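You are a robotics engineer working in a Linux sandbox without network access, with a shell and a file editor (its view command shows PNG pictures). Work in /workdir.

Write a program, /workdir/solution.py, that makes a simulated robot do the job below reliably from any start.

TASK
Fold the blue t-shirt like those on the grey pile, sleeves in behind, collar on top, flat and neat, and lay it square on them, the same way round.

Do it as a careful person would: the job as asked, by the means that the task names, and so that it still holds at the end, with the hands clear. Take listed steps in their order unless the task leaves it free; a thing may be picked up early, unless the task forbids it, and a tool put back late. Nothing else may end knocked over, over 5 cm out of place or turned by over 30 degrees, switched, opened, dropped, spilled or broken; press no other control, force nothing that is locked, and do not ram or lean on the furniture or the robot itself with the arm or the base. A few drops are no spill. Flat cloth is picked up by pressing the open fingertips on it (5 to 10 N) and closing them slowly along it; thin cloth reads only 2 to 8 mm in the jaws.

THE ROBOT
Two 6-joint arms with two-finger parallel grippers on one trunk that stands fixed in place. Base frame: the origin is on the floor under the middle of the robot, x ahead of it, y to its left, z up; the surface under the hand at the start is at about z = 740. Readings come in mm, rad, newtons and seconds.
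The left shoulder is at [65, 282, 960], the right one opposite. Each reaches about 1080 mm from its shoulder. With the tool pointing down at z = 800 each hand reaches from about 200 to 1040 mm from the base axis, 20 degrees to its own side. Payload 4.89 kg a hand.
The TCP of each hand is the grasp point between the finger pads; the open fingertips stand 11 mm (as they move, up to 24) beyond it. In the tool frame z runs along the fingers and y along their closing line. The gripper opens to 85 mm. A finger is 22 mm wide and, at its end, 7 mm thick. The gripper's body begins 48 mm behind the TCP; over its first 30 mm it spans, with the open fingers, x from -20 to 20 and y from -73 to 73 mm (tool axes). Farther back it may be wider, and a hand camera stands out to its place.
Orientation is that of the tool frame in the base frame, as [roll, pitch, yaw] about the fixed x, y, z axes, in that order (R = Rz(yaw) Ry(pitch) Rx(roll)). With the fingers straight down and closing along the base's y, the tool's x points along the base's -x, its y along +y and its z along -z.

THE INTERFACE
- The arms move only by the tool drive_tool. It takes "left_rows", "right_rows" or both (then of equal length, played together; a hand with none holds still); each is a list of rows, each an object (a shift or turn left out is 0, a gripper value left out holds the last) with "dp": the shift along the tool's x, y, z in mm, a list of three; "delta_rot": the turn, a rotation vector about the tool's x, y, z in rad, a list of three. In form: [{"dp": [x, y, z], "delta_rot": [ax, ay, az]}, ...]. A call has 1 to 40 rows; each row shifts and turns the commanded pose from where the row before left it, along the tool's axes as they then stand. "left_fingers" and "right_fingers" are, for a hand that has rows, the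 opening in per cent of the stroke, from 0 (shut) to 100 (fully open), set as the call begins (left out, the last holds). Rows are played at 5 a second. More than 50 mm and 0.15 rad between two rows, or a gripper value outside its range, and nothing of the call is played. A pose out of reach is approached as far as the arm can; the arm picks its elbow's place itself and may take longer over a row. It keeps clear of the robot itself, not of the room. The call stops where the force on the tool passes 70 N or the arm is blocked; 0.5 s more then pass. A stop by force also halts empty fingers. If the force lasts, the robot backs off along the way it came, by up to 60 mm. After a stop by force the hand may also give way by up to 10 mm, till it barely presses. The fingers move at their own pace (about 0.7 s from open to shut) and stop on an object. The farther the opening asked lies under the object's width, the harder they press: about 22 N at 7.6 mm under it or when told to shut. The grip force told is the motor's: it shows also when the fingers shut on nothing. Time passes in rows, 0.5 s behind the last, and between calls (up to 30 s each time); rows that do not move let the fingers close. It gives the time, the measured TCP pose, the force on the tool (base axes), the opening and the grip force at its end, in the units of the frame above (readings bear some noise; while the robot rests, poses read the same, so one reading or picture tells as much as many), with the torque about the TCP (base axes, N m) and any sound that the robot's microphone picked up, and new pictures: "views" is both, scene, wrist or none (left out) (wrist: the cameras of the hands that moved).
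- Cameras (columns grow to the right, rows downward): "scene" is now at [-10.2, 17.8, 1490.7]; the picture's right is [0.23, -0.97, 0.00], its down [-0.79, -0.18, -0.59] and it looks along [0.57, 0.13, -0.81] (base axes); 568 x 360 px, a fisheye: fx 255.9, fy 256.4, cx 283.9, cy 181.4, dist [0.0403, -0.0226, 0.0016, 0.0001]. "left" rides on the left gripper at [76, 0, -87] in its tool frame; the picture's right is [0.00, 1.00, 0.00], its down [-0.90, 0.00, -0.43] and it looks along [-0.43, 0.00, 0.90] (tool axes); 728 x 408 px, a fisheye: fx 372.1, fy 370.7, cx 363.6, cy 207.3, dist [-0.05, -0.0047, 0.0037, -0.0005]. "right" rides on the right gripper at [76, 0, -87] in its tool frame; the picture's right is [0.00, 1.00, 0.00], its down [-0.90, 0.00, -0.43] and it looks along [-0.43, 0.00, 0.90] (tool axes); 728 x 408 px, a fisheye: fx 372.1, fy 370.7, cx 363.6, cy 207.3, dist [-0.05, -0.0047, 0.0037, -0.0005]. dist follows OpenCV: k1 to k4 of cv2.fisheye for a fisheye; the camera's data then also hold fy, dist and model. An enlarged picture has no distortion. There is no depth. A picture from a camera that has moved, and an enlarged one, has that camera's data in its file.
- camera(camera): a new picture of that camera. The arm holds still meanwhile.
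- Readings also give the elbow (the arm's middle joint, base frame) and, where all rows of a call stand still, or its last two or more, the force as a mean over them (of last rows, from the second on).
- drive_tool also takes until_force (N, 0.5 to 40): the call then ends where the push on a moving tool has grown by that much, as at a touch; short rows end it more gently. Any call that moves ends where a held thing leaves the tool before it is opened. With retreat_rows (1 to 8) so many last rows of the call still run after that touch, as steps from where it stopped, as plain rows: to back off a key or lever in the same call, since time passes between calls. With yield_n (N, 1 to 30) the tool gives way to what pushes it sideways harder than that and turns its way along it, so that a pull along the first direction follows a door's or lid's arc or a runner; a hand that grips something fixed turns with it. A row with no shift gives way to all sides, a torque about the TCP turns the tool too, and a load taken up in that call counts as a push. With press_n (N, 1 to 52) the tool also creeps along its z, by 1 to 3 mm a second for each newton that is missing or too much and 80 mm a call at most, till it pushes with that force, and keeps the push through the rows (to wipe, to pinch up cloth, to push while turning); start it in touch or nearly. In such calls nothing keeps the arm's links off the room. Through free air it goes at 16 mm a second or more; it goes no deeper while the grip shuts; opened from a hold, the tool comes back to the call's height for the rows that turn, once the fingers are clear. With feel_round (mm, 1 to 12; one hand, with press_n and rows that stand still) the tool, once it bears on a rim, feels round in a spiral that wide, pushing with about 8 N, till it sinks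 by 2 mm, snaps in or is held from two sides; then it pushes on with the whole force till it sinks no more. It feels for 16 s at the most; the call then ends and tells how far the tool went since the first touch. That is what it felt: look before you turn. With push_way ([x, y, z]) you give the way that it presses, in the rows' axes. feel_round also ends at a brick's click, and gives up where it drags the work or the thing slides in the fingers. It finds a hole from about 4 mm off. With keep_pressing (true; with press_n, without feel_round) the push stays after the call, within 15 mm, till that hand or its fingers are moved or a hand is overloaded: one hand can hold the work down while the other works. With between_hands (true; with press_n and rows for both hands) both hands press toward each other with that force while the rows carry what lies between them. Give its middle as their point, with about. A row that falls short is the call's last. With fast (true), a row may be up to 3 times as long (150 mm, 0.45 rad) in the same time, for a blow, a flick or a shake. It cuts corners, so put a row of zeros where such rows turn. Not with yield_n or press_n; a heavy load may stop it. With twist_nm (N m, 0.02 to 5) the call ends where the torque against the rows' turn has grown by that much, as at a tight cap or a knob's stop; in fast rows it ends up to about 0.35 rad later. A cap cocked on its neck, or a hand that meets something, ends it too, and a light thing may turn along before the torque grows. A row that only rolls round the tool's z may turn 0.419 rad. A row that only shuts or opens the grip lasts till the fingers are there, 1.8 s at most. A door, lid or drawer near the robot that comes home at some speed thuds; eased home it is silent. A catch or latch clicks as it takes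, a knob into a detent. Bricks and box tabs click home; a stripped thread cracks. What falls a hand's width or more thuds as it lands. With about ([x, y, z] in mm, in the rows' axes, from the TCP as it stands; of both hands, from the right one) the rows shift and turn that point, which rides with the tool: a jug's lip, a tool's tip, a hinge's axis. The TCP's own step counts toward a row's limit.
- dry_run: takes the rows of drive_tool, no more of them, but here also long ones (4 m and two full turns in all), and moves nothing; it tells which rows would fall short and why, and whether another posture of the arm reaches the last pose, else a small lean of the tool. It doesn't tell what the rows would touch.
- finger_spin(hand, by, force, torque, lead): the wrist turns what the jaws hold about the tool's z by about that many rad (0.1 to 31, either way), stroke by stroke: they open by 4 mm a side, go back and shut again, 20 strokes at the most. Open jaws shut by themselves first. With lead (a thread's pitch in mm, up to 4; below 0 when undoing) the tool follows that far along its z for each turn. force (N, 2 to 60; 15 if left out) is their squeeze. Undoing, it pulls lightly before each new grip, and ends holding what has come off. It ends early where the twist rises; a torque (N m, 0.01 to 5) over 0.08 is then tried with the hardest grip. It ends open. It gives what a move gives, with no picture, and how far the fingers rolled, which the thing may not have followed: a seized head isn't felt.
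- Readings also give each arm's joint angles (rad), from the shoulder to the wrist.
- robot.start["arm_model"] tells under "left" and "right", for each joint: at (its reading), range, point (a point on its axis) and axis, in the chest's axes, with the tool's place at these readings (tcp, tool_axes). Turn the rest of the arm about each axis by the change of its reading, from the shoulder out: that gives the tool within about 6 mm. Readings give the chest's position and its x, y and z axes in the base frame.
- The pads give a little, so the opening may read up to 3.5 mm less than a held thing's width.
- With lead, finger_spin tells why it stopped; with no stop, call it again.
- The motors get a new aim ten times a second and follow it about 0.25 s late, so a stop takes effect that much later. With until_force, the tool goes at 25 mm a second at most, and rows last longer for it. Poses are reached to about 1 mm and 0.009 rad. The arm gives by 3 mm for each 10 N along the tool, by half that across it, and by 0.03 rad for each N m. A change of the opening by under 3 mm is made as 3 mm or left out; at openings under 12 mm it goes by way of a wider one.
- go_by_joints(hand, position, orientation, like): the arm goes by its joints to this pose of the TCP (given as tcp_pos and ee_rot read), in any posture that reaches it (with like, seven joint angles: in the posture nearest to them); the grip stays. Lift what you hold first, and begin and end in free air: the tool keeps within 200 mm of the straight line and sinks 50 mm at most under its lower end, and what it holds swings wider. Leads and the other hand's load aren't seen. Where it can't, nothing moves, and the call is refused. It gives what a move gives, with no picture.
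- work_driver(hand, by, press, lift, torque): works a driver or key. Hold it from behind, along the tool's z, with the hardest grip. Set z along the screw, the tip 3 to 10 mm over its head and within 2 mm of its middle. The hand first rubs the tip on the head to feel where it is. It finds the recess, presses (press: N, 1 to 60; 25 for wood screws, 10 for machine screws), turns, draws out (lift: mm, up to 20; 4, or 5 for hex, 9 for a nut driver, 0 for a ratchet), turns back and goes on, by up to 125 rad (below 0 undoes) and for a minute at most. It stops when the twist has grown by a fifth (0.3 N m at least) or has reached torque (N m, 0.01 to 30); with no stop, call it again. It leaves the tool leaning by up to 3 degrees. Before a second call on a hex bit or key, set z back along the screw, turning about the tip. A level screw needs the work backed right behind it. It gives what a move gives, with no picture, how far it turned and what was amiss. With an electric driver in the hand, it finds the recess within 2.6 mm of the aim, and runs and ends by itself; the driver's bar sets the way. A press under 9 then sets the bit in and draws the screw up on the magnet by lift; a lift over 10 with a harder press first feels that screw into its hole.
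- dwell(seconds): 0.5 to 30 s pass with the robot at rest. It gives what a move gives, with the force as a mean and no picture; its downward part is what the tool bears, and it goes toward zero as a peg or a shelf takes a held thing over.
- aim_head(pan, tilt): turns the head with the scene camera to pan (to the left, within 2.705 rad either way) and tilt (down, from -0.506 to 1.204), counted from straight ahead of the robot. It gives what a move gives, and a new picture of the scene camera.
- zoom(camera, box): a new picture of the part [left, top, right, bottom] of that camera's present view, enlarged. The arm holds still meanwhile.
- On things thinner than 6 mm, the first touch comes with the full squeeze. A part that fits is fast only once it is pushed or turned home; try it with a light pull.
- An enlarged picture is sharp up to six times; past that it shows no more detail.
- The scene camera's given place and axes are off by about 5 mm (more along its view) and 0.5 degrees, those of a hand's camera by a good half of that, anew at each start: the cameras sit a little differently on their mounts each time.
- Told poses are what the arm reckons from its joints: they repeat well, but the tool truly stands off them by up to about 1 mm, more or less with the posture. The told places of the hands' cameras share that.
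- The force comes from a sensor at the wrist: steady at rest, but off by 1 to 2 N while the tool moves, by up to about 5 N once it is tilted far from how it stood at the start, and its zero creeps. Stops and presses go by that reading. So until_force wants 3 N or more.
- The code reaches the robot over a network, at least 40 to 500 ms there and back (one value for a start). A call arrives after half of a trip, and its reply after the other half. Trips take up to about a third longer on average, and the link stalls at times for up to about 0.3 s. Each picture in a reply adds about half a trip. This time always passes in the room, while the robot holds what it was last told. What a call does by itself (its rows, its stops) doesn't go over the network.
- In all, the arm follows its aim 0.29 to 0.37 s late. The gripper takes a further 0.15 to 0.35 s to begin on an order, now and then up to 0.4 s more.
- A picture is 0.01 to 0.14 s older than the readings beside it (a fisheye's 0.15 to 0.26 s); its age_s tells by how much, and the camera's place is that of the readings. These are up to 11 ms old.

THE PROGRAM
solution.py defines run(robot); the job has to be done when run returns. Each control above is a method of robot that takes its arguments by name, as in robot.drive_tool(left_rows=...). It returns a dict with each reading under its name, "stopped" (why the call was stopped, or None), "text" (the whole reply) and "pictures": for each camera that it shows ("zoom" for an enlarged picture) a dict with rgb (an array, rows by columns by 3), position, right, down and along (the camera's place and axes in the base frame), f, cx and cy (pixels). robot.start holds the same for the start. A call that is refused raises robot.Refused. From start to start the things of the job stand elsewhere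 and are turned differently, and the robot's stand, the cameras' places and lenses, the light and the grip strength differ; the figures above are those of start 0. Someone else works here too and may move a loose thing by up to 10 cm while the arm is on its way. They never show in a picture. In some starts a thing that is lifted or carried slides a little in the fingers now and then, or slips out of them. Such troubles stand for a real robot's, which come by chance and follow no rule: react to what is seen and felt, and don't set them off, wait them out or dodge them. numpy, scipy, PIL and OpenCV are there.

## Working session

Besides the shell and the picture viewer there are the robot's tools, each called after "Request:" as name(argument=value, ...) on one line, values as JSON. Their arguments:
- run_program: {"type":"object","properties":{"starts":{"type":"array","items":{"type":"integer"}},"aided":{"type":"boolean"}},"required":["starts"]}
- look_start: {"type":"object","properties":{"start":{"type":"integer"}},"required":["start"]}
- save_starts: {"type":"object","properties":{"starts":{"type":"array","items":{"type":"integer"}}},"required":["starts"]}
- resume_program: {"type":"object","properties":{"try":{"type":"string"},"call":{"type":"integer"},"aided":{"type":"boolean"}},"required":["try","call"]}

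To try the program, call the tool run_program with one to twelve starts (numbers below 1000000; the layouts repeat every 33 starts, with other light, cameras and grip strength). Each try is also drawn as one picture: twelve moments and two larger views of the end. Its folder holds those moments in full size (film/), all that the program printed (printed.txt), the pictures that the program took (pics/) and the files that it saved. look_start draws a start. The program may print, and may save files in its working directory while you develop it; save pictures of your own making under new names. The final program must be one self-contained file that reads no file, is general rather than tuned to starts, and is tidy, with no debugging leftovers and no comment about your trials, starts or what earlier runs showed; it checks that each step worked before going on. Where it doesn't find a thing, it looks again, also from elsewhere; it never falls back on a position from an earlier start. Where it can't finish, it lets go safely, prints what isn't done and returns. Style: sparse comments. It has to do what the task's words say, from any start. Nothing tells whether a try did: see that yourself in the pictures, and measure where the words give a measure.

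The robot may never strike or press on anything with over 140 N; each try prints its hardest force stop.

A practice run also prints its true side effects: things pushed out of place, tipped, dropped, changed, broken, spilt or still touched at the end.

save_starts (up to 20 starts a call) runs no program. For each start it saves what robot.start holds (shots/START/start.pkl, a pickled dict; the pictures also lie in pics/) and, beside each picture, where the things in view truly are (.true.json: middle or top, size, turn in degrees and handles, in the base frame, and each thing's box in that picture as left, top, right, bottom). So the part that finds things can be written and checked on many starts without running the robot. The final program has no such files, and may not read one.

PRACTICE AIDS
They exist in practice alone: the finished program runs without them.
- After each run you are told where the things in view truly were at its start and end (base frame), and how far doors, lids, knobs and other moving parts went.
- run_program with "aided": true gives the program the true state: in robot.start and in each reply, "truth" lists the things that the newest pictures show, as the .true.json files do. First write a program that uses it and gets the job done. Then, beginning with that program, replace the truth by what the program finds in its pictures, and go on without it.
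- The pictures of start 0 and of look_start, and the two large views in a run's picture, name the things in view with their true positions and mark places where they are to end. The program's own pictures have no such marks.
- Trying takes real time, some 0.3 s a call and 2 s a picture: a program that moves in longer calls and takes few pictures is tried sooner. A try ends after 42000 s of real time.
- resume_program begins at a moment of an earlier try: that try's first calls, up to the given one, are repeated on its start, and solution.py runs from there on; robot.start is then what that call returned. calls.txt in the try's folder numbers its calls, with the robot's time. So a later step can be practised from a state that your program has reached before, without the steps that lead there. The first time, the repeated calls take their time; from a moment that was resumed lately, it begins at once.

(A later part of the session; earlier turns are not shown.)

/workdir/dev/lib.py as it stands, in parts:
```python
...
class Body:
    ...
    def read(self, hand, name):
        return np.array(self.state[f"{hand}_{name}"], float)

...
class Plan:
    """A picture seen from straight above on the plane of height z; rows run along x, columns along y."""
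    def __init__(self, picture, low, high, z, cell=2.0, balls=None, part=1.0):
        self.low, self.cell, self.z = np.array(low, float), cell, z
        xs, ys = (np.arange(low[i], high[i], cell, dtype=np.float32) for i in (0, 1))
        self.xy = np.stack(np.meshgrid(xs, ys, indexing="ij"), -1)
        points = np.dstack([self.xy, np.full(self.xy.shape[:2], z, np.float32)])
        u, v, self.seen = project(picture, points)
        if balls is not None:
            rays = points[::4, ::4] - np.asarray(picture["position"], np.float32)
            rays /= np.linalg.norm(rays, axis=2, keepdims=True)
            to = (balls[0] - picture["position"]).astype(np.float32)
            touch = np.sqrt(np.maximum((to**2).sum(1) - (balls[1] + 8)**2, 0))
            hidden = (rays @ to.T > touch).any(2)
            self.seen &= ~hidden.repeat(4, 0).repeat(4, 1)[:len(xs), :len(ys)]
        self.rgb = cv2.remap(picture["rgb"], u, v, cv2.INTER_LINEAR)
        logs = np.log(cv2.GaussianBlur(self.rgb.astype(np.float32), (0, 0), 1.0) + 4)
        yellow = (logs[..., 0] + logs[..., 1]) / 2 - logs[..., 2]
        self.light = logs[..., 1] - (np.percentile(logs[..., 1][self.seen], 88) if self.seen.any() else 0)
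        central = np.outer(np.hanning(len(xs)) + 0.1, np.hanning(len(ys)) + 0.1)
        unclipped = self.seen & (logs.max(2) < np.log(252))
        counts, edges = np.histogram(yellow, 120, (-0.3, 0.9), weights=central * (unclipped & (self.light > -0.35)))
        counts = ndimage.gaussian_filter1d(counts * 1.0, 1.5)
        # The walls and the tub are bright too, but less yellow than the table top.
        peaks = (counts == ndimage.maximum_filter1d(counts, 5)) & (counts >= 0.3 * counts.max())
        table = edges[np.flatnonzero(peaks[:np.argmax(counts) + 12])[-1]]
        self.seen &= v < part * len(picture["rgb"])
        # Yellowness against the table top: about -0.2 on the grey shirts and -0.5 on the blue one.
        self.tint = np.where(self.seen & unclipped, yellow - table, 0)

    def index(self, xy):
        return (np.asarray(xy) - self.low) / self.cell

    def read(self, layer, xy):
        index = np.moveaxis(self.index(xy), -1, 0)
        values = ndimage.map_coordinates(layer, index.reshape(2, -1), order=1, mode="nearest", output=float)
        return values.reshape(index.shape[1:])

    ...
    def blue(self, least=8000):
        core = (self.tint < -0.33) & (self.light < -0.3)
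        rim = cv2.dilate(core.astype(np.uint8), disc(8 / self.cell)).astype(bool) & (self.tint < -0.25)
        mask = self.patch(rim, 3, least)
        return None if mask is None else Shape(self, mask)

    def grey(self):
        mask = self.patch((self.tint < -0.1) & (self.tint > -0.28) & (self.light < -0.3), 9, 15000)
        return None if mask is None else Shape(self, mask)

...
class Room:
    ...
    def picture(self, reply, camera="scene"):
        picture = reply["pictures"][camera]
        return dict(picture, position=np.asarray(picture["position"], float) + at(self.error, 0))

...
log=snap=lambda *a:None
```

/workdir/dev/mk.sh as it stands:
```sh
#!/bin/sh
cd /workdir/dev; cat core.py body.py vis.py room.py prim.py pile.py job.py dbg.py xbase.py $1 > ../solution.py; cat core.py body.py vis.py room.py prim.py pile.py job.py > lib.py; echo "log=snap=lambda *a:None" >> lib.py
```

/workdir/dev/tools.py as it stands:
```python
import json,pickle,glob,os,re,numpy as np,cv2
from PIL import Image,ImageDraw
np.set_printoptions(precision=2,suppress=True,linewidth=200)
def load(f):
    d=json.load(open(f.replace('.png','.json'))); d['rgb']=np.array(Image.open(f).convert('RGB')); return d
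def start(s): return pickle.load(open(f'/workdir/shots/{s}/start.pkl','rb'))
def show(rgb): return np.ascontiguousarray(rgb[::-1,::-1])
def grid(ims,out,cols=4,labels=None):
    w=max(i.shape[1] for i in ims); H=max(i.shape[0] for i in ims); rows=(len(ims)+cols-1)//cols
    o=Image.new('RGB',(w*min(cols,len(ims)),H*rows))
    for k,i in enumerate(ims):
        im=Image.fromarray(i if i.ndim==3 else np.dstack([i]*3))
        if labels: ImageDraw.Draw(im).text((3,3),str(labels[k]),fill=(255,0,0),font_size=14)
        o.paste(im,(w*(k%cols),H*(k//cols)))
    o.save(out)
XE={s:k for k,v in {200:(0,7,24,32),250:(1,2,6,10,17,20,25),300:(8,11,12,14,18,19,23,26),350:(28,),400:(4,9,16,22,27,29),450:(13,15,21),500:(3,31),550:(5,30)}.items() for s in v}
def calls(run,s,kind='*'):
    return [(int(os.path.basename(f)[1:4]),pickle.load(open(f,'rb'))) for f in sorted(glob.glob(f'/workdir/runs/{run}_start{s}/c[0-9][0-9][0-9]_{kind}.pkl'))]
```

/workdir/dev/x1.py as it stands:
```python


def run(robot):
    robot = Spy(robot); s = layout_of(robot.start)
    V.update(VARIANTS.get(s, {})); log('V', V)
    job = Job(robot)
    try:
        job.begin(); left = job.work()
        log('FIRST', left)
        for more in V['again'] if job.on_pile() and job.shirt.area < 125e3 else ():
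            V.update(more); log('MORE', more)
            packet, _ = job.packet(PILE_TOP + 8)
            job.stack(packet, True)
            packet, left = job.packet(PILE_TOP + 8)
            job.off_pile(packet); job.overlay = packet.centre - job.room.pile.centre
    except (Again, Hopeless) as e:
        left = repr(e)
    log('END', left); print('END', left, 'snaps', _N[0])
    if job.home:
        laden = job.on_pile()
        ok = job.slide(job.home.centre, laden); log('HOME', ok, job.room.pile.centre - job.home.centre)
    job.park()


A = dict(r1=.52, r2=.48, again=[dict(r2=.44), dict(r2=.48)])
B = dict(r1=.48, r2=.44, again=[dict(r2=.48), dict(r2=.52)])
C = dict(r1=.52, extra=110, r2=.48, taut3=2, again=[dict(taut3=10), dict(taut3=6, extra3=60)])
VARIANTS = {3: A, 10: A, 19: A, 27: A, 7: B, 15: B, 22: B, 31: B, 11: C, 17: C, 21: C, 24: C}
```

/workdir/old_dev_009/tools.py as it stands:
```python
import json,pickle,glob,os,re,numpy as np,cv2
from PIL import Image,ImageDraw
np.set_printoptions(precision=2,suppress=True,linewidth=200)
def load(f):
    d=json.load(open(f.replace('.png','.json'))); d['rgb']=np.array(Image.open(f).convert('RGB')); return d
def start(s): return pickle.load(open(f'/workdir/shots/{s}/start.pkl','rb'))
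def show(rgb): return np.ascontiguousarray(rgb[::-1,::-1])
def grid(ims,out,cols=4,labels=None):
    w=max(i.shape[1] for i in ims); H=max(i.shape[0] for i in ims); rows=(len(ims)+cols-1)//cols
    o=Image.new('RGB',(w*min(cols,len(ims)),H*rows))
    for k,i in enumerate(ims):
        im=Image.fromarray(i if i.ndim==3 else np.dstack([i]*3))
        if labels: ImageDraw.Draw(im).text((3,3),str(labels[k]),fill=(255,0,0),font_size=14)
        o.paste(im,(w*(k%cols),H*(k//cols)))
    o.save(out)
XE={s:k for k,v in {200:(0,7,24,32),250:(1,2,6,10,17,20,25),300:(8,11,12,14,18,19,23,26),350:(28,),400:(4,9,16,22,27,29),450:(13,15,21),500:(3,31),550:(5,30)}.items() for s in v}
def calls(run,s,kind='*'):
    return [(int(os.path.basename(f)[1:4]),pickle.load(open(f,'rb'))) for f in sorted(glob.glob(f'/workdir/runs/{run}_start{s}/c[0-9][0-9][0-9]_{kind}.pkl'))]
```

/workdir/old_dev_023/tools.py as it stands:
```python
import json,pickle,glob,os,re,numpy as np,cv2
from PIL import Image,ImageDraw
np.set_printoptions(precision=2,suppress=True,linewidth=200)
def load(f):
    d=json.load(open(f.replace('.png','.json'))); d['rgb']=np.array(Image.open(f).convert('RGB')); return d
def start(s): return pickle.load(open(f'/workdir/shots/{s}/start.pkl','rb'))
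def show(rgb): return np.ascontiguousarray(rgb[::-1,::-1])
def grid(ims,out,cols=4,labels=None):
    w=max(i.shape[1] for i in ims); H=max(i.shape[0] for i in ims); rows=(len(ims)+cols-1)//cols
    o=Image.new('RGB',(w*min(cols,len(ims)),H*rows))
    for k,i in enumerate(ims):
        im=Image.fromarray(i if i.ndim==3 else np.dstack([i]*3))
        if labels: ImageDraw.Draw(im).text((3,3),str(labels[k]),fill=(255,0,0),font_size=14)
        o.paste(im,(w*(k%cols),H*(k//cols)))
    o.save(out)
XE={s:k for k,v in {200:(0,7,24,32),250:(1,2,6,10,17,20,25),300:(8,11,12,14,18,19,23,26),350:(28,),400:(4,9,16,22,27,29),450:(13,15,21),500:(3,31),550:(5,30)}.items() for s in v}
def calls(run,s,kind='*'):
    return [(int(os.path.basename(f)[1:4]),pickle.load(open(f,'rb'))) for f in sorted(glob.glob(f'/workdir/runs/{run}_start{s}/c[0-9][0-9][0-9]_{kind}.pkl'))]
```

View /workdir/pics/a.png

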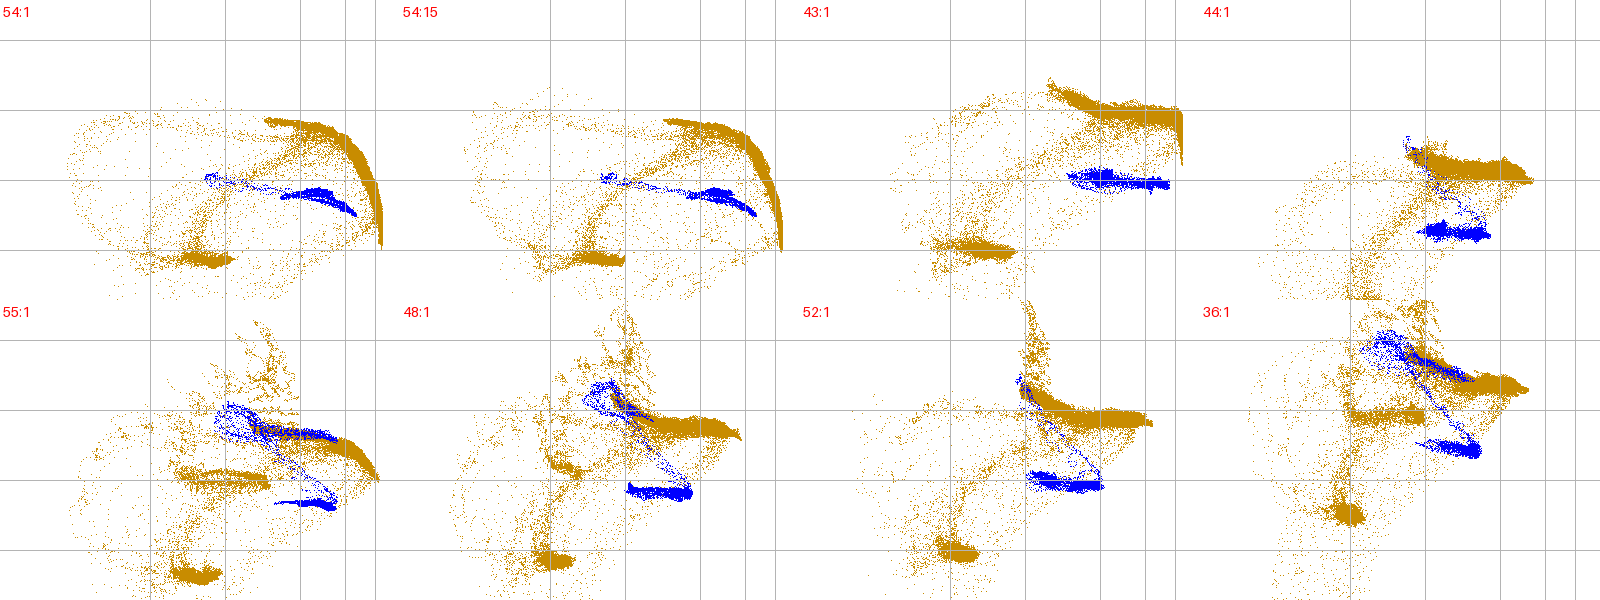

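```bash
cd /workdir/dev && cp -r ../dev ../old_dev_025 && cp lib.py lib_old.py && cat ed.py && python - <<'E'
from ed import *
s=open('vis.py').read()
a=s.index("        logs = np.log(cv2.GaussianBlur(self.rgb.astype"); b=s.index("    def index(self, xy):")
s=s[:a]+'''        soft = cv2.GaussianBlur(self.rgb.astype(np.float32), (0, 0), 1.0)
        logs, level = np.log(soft + 4), soft.max(2)
        yellow = (logs[..., 0] + logs[..., 1]) / 2 - logs[..., 2]
        self.light = logs[..., 1] - (np.percentile(logs[..., 1][self.seen], 88) if self.seen.any() else 0)
        bright = self.seen & (level < 246) & (self.light > -0.22)
        table = self.table_yellow(level[bright], yellow[bright], level) if bright.sum() > 40 else 0.1
        self.seen &= v < part * len(picture["rgb"])
        # Yellowness against the table top: about -0.2 on the grey shirts and -0.5 on the blue one.
        self.tint = np.where(self.seen & (level < 246), yellow - table, 0)

    @staticmethod
    def table_yellow(levels, yellows, wanted):
        """The table top is the yellowest of the bright things, but it pales where it is overexposed."""
        bands = np.array_split(np.argsort(-levels), 8)
        tops = np.maximum.accumulate([np.percentile(yellows[band], 70) for band in bands]) - 0.006
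        return np.interp(-wanted, [-levels[band].mean() for band in bands], tops)

'''+s[b:]
open('vis.py','w').write(s)
E
sh mk.sh x1.py; cat > cmpv.py <<'E'
from tools import *; import lib as S, lib_old as O, sys
bad=0;n=0;D=[]
for d in sorted(glob.glob('/workdir/runs/02[35]_start*'))+sorted(glob.glob('/workdir/runs/010_start*')):
    s=int(d.split('start')[1])%33
    for f in sorted(glob.glob(d+'/c[0-9]*.pkl'))[::3]:
        c=pickle.load(open(f,'rb'))
        for cam,p in c['pictures'].items():
            if cam in('left','right'):
                t=np.array(c['state'][cam+'_tcp_pos'][:2]); args=(p,t-400,t+400,743,4.0)
            else: args=(p,(XE[s]+12,-900),(XE[s]+730,900),743,4.0)
            a,b=S.Plan(*args),O.Plan(*args)
            m=a.seen&(a.light<-.5)
            if m.sum()>10: D.append((np.median((a.tint-b.tint)[m]),f[14:],cam))
            A,B=[(getattr(x.blue(400),'area',0),getattr(x.grey(),'area',0)) for x in (a,b)]; n+=1
            if abs(A[0]-B[0])>.04*max(A[0],B[0])+300 or abs(A[1]-B[1])>.1*max(A[1],B[1]): bad+=1; print(f[14:],cam,A,B,round(D[-1][0],3))
print(n,bad,np.percentile([d[0] for d in D],[0,1,10,50,90,99,100]).round(3).tolist())
E
python cmpv.py | tail -40
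```

```text
def sub(f,a,b):
    s=open(f).read(); assert s.count(a)==1,(f,a,s.count(a)); open(f,'w').write(s.replace(a,b))
def cut(f,a,b,new):
    s=open(f).read(); i=s.index(a); j=s.index(b,i) if b else len(s); open(f,'w').write(s[:i]+new+s[j:])
023_start30/c090_drive_tool.pkl left (np.float64(56816.0), np.float64(30848.0)) (np.float64(56592.0), np.float64(25952.0)) -0.016
023_start4/c024_drive_tool.pkl left (np.float64(13936.0), np.float64(41648.0)) (np.float64(13360.0), 0) -0.072
023_start4/c121_drive_tool.pkl left (np.float64(161280.0), np.float64(22368.0)) (np.float64(160736.0), 0) -0.021
023_start5/c026_drive_tool.pkl right (np.float64(77408.0), np.float64(15728.0)) (np.float64(74608.0), 0) -0.064
023_start8/c016_drive_tool.pkl left (np.float64(18880.0), np.float64(24032.0)) (np.float64(18832.0), 0) -0.018
023_start8/c127_zoom.pkl zoom (np.float64(170688.0), np.float64(74912.0)) (np.float64(61360.0), 0) -0.165
023_start9/c076_drive_tool.pkl right (np.float64(90896.0), np.float64(71344.0)) (np.float64(90384.0), np.float64(63136.0)) -0.03
023_start9/c107_drive_tool.pkl left (np.float64(114688.0), np.float64(24496.0)) (np.float64(106128.0), np.float64(33904.0)) -0.167
025_start36/c024_drive_tool.pkl left (np.float64(21872.0), np.float64(26752.0)) (np.float64(21712.0), 0) -0.022
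025_start40/c146_drive_tool.pkl left (np.float64(99040.0), np.float64(22960.0)) (np.float64(98464.0), np.float64(18752.0)) -0.011
025_start43/c050_drive_tool.pkl right (np.float64(86704.0), np.float64(100576.0)) (np.float64(86448.0), np.float64(85792.0)) -0.013
025_start43/c081_drive_tool.pkl left (np.float64(157744.0), np.float64(20016.0)) (np.float64(157280.0), np.float64(15568.0)) -0.013
025_start44/c050_drive_tool.pkl right (np.float64(82336.0), np.float64(55760.0)) (np.float64(82096.0), np.float64(43008.0)) -0.024
025_start44/c165_drive_tool.pkl scene (np.float64(151952.0), np.float64(126240.0)) (np.float64(144752.0), np.float64(119728.0)) -0.008
025_start48/c049_drive_tool.pkl right (np.float64(79472.0), np.float64(100176.0)) (np.float64(78896.0), np.float64(55152.0)) -0.034
025_start48/c049_drive_tool.pkl left (np.float64(51856.0), np.float64(40576.0)) (np.float64(51456.0), np.float64(34624.0)) -0.029
025_start48/c080_drive_tool.pkl left (np.float64(156480.0), np.float64(15648.0)) (np.float64(155840.0), 0) -0.028
025_start48/c152_drive_tool.pkl left (np.float64(76320.0), np.float64(36192.0)) (np.float64(76112.0), np.float64(24496.0)) -0.013
025_start50/c131_drive_tool.pkl right (np.float64(74624.0), np.float64(113472.0)) (np.float64(73888.0), np.float64(50256.0)) -0.033
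025_start50/c131_drive_tool.pkl left (np.float64(77232.0), np.float64(32416.0)) (np.float64(77056.0), np.float64(27392.0)) -0.014
025_start52/c149_drive_tool.pkl left (np.float64(56432.0), np.float64(40640.0)) (np.float64(56048.0), np.float64(29248.0)) -0.02
025_start54/c002_aim_head.pkl scene (np.float64(56368.0), np.float64(103680.0)) (np.float64(51664.0), np.float64(96784.0)) -0.046
025_start54/c140_drive_tool.pkl left (np.float64(7248.0), 0) (np.float64(6464.0), 0) -0.096
025_start54/c167_drive_tool.pkl scene (np.float64(171456.0), np.float64(105712.0)) (np.float64(163728.0), np.float64(96768.0)) -0.058
025_start60/c087_drive_tool.pkl right (np.float64(47488.0), np.float64(96096.0)) (np.float64(47312.0), np.float64(70976.0)) -0.023
010_start0/c037_drive_tool.pkl left (np.float64(80464.0), np.float64(71152.0)) (np.float64(80272.0), np.float64(57104.0)) -0.018
010_start10/c050_drive_tool.pkl right (np.float64(70480.0), np.float64(112176.0)) (np.float64(70400.0), np.float64(100800.0)) -0.016
010_start12/c057_drive_tool.pkl left (np.float64(36064.0), np.float64(35936.0)) (np.float64(35616.0), np.float64(22960.0)) -0.021
010_start13/c075_drive_tool.pkl right (np.float64(54016.0), np.float64(124384.0)) (np.float64(53840.0), np.float64(104528.0)) -0.022
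010_start19/c037_drive_tool.pkl left (np.float64(81552.0), np.float64(40256.0)) (np.float64(80640.0), np.float64(34944.0)) -0.062
010_start19/c071_drive_tool.pkl left (np.float64(75648.0), np.float64(35472.0)) (np.float64(75456.0), np.float64(24288.0)) -0.009
010_start19/c099_drive_tool.pkl right (np.float64(102496.0), np.float64(25184.0)) (np.float64(101872.0), 0) -0.027
010_start2/c087_drive_tool.pkl left (np.float64(66000.0), np.float64(29840.0)) (np.float64(65792.0), np.float64(20992.0)) -0.01
010_start4/c045_drive_tool.pkl right (np.float64(81200.0), np.float64(105360.0)) (np.float64(80592.0), np.float64(88768.0)) -0.027
010_start4/c045_drive_tool.pkl left (np.float64(63440.0), np.float64(44176.0)) (np.float64(62576.0), np.float64(38000.0)) -0.043
010_start4/c078_drive_tool.pkl right (np.float64(75376.0), np.float64(127136.0)) (np.float64(75136.0), np.float64(113648.0)) -0.023
010_start4/c078_drive_tool.pkl left (np.float64(68144.0), np.float64(44592.0)) (np.float64(67712.0), np.float64(40128.0)) -0.041
010_start6/c061_drive_tool.pkl left (np.float64(63808.0), np.float64(35600.0)) (np.float64(63520.0), np.float64(26224.0)) -0.027
010_start9/c047_drive_tool.pkl right (np.float64(63456.0), np.float64(87904.0)) (np.float64(62320.0), np.float64(73280.0)) -0.031
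725 54 [-0.167, -0.061, -0.024, -0.013, -0.003, 0.005, 0.068]
```

```bash
cd /workdir/dev && cat > cmpv.py <<'E'
from tools import *; import lib as S, lib_old as O, sys
G={}
for d in sorted(glob.glob('/workdir/runs/02[35]_start*'))+sorted(glob.glob('/workdir/runs/010_start*')):
    s=int(d.split('start')[1])%33
    for f in sorted(glob.glob(d+'/c[0-9]*.pkl'))[::2]:
        c=pickle.load(open(f,'rb'))
        for cam,p in c['pictures'].items():
            if cam in('left','right'):
                t=np.array(c['state'][cam+'_tcp_pos'][:2]); args=(p,t-400,t+400,743,6.0)
            else: args=(p,(XE[s]+12,-900),(XE[s]+730,900),743,6.0); cam='scene'
            a,b=S.Plan(*args),O.Plan(*args); m=a.seen&(a.light<-.5)
            if m.sum()<10: continue
            L=np.log(a.rgb.astype(float)+4); y=(L[...,0]+L[...,1])/2-L[...,2]
            G.setdefault((d[14:],cam),[]).append((np.median((y-a.tint)[m]),np.median((y-b.tint)[m]),f[-19:-4]))
E=[]
for k,v in G.items():
    r=np.array([x[:2] for x in v]); e=r-np.median(r,0); E+=list(e)
    for x,y in zip(e,v):
        if abs(x).max()>.04: print(*k,y[2],x.round(2))
print(np.percentile(E,[0,1,5,95,99,100],axis=0).T.round(3).tolist())
E
python cmpv.py | tail -40
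```

```text
023_start1 right c098_drive_tool [ 0.08 -0.  ]
023_start1 left c098_drive_tool [0.08 0.  ]
023_start16 left c024_drive_tool [0.07 0.06]
023_start4 left c024_drive_tool [ 0.07 -0.  ]
023_start4 left c079_drive_tool [ 0.07 -0.  ]
023_start4 left c101_drive_tool [0.05 0.01]
023_start4 left c141_drive_tool [0.09 0.08]
023_start8 scene c126_drive_tool [ 0.01 -0.17]
023_start9 left c107_drive_tool [ 0.13 -0.02]
025_start54 scene c033_drive_tool [-0.   -0.05]
025_start54 scene c052_drive_tool [ 0.   -0.05]
025_start54 scene c071_drive_tool [ 0.   -0.05]
025_start54 scene c128_drive_tool [-0.   -0.05]
010_start14 right c055_drive_tool [0.11 0.01]
010_start2 right c076_drive_tool [0.09 0.09]
010_start4 left c034_drive_tool [-0.06  0.  ]
010_start4 right c034_drive_tool [ 0.08 -0.  ]
[[-0.055, -0.026, -0.016, 0.013, 0.037, 0.126], [-0.169, -0.02, -0.01, 0.011, 0.03, 0.093]]
```

```bash
cd /workdir/dev && cat > cmpv2.py <<'E'
from tools import *; import lib as S, sys
G={}; raw=[]
for d in sorted(glob.glob('/workdir/runs/02[35]_start*'))+sorted(glob.glob('/workdir/runs/010_start*')):
    s=int(d.split('start')[1])%33
    for f in sorted(glob.glob(d+'/c[0-9]*.pkl')):
        c=pickle.load(open(f,'rb'))
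        for cam,p in c['pictures'].items():
            if cam in('left','right'):
                t=np.array(c['state'][cam+'_tcp_pos'][:2]); args=(p,t-400,t+400,743,8.0)
            else: args=(p,(XE[s]+12,-900),(XE[s]+730,900),743,8.0); cam='scene'
            a=S.Plan(*args); soft=cv2.GaussianBlur(a.rgb.astype(np.float32),(0,0),.6); L=np.log(soft+4); y=(L[...,0]+L[...,1])/2-L[...,2]
            m=a.seen&(a.light>-.4)&(soft.max(2)<246)
            raw.append(((d[14:],cam),f[-19:-4],soft.max(2)[m],y[m],a.light[m]))
pickle.dump(raw,open('/tmp/raw.pkl','wb'))
E
python cmpv2.py; cat > cmpv3.py <<'E'
from tools import *
raw=pickle.load(open('/tmp/raw.pkl','rb'))
for li,pc,nb in [(-.22,70,8),(-.22,50,8),(-.15,70,6),(-.15,50,6),(-.1,60,4),(-.15,35,6),(-.22,35,8),(-.22,50,5)]:
    G={}
    for k,f,lv,y,l in raw:
        m=l>li
        if m.sum()<40: G.setdefault(k,[]).append(.1); continue
        b=np.array_split(np.argsort(-lv[m]),nb); G.setdefault(k,[]).append(max(np.percentile(y[m][x],pc) for x in b))
    E={c:np.concatenate([np.array(v)-np.median(v) for k,v in G.items() if (k[1]=='scene')==c]) for c in (True,False)}
    print(li,pc,nb,[(len(e),int((e<-.03).sum()),int((e>.04).sum()),round(float(e.min()),2),round(float(e.max()),2)) for e in E.values()],round(float(np.median(G[('025_start54','scene')])),3))
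E
python cmpv3.py
```

```text
-0.22 70 8 [(1307, 0, 1, -0.02, 0.07), (873, 8, 31, -0.04, 0.15)] 0.173
-0.22 50 8 [(1307, 0, 0, -0.02, 0.03), (873, 12, 11, -0.08, 0.09)] 0.169
-0.15 70 6 [(1307, 0, 1, -0.02, 0.07), (873, 4, 14, -0.03, 0.16)] 0.168
-0.15 50 6 [(1307, 1, 0, -0.09, 0.03), (873, 10, 6, -0.07, 0.09)] 0.164
-0.1 60 4 [(1307, 3, 0, -0.1, 0.03), (873, 7, 6, -0.08, 0.09)] 0.162
-0.15 35 6 [(1307, 3, 0, -0.09, 0.03), (873, 24, 5, -0.09, 0.09)] 0.16
-0.22 35 8 [(1307, 2, 0, -0.09, 0.04), (873, 22, 7, -0.09, 0.09)] 0.162
-0.22 50 5 [(1307, 1, 0, -0.09, 0.03), (873, 14, 10, -0.08, 0.1)] 0.168
```

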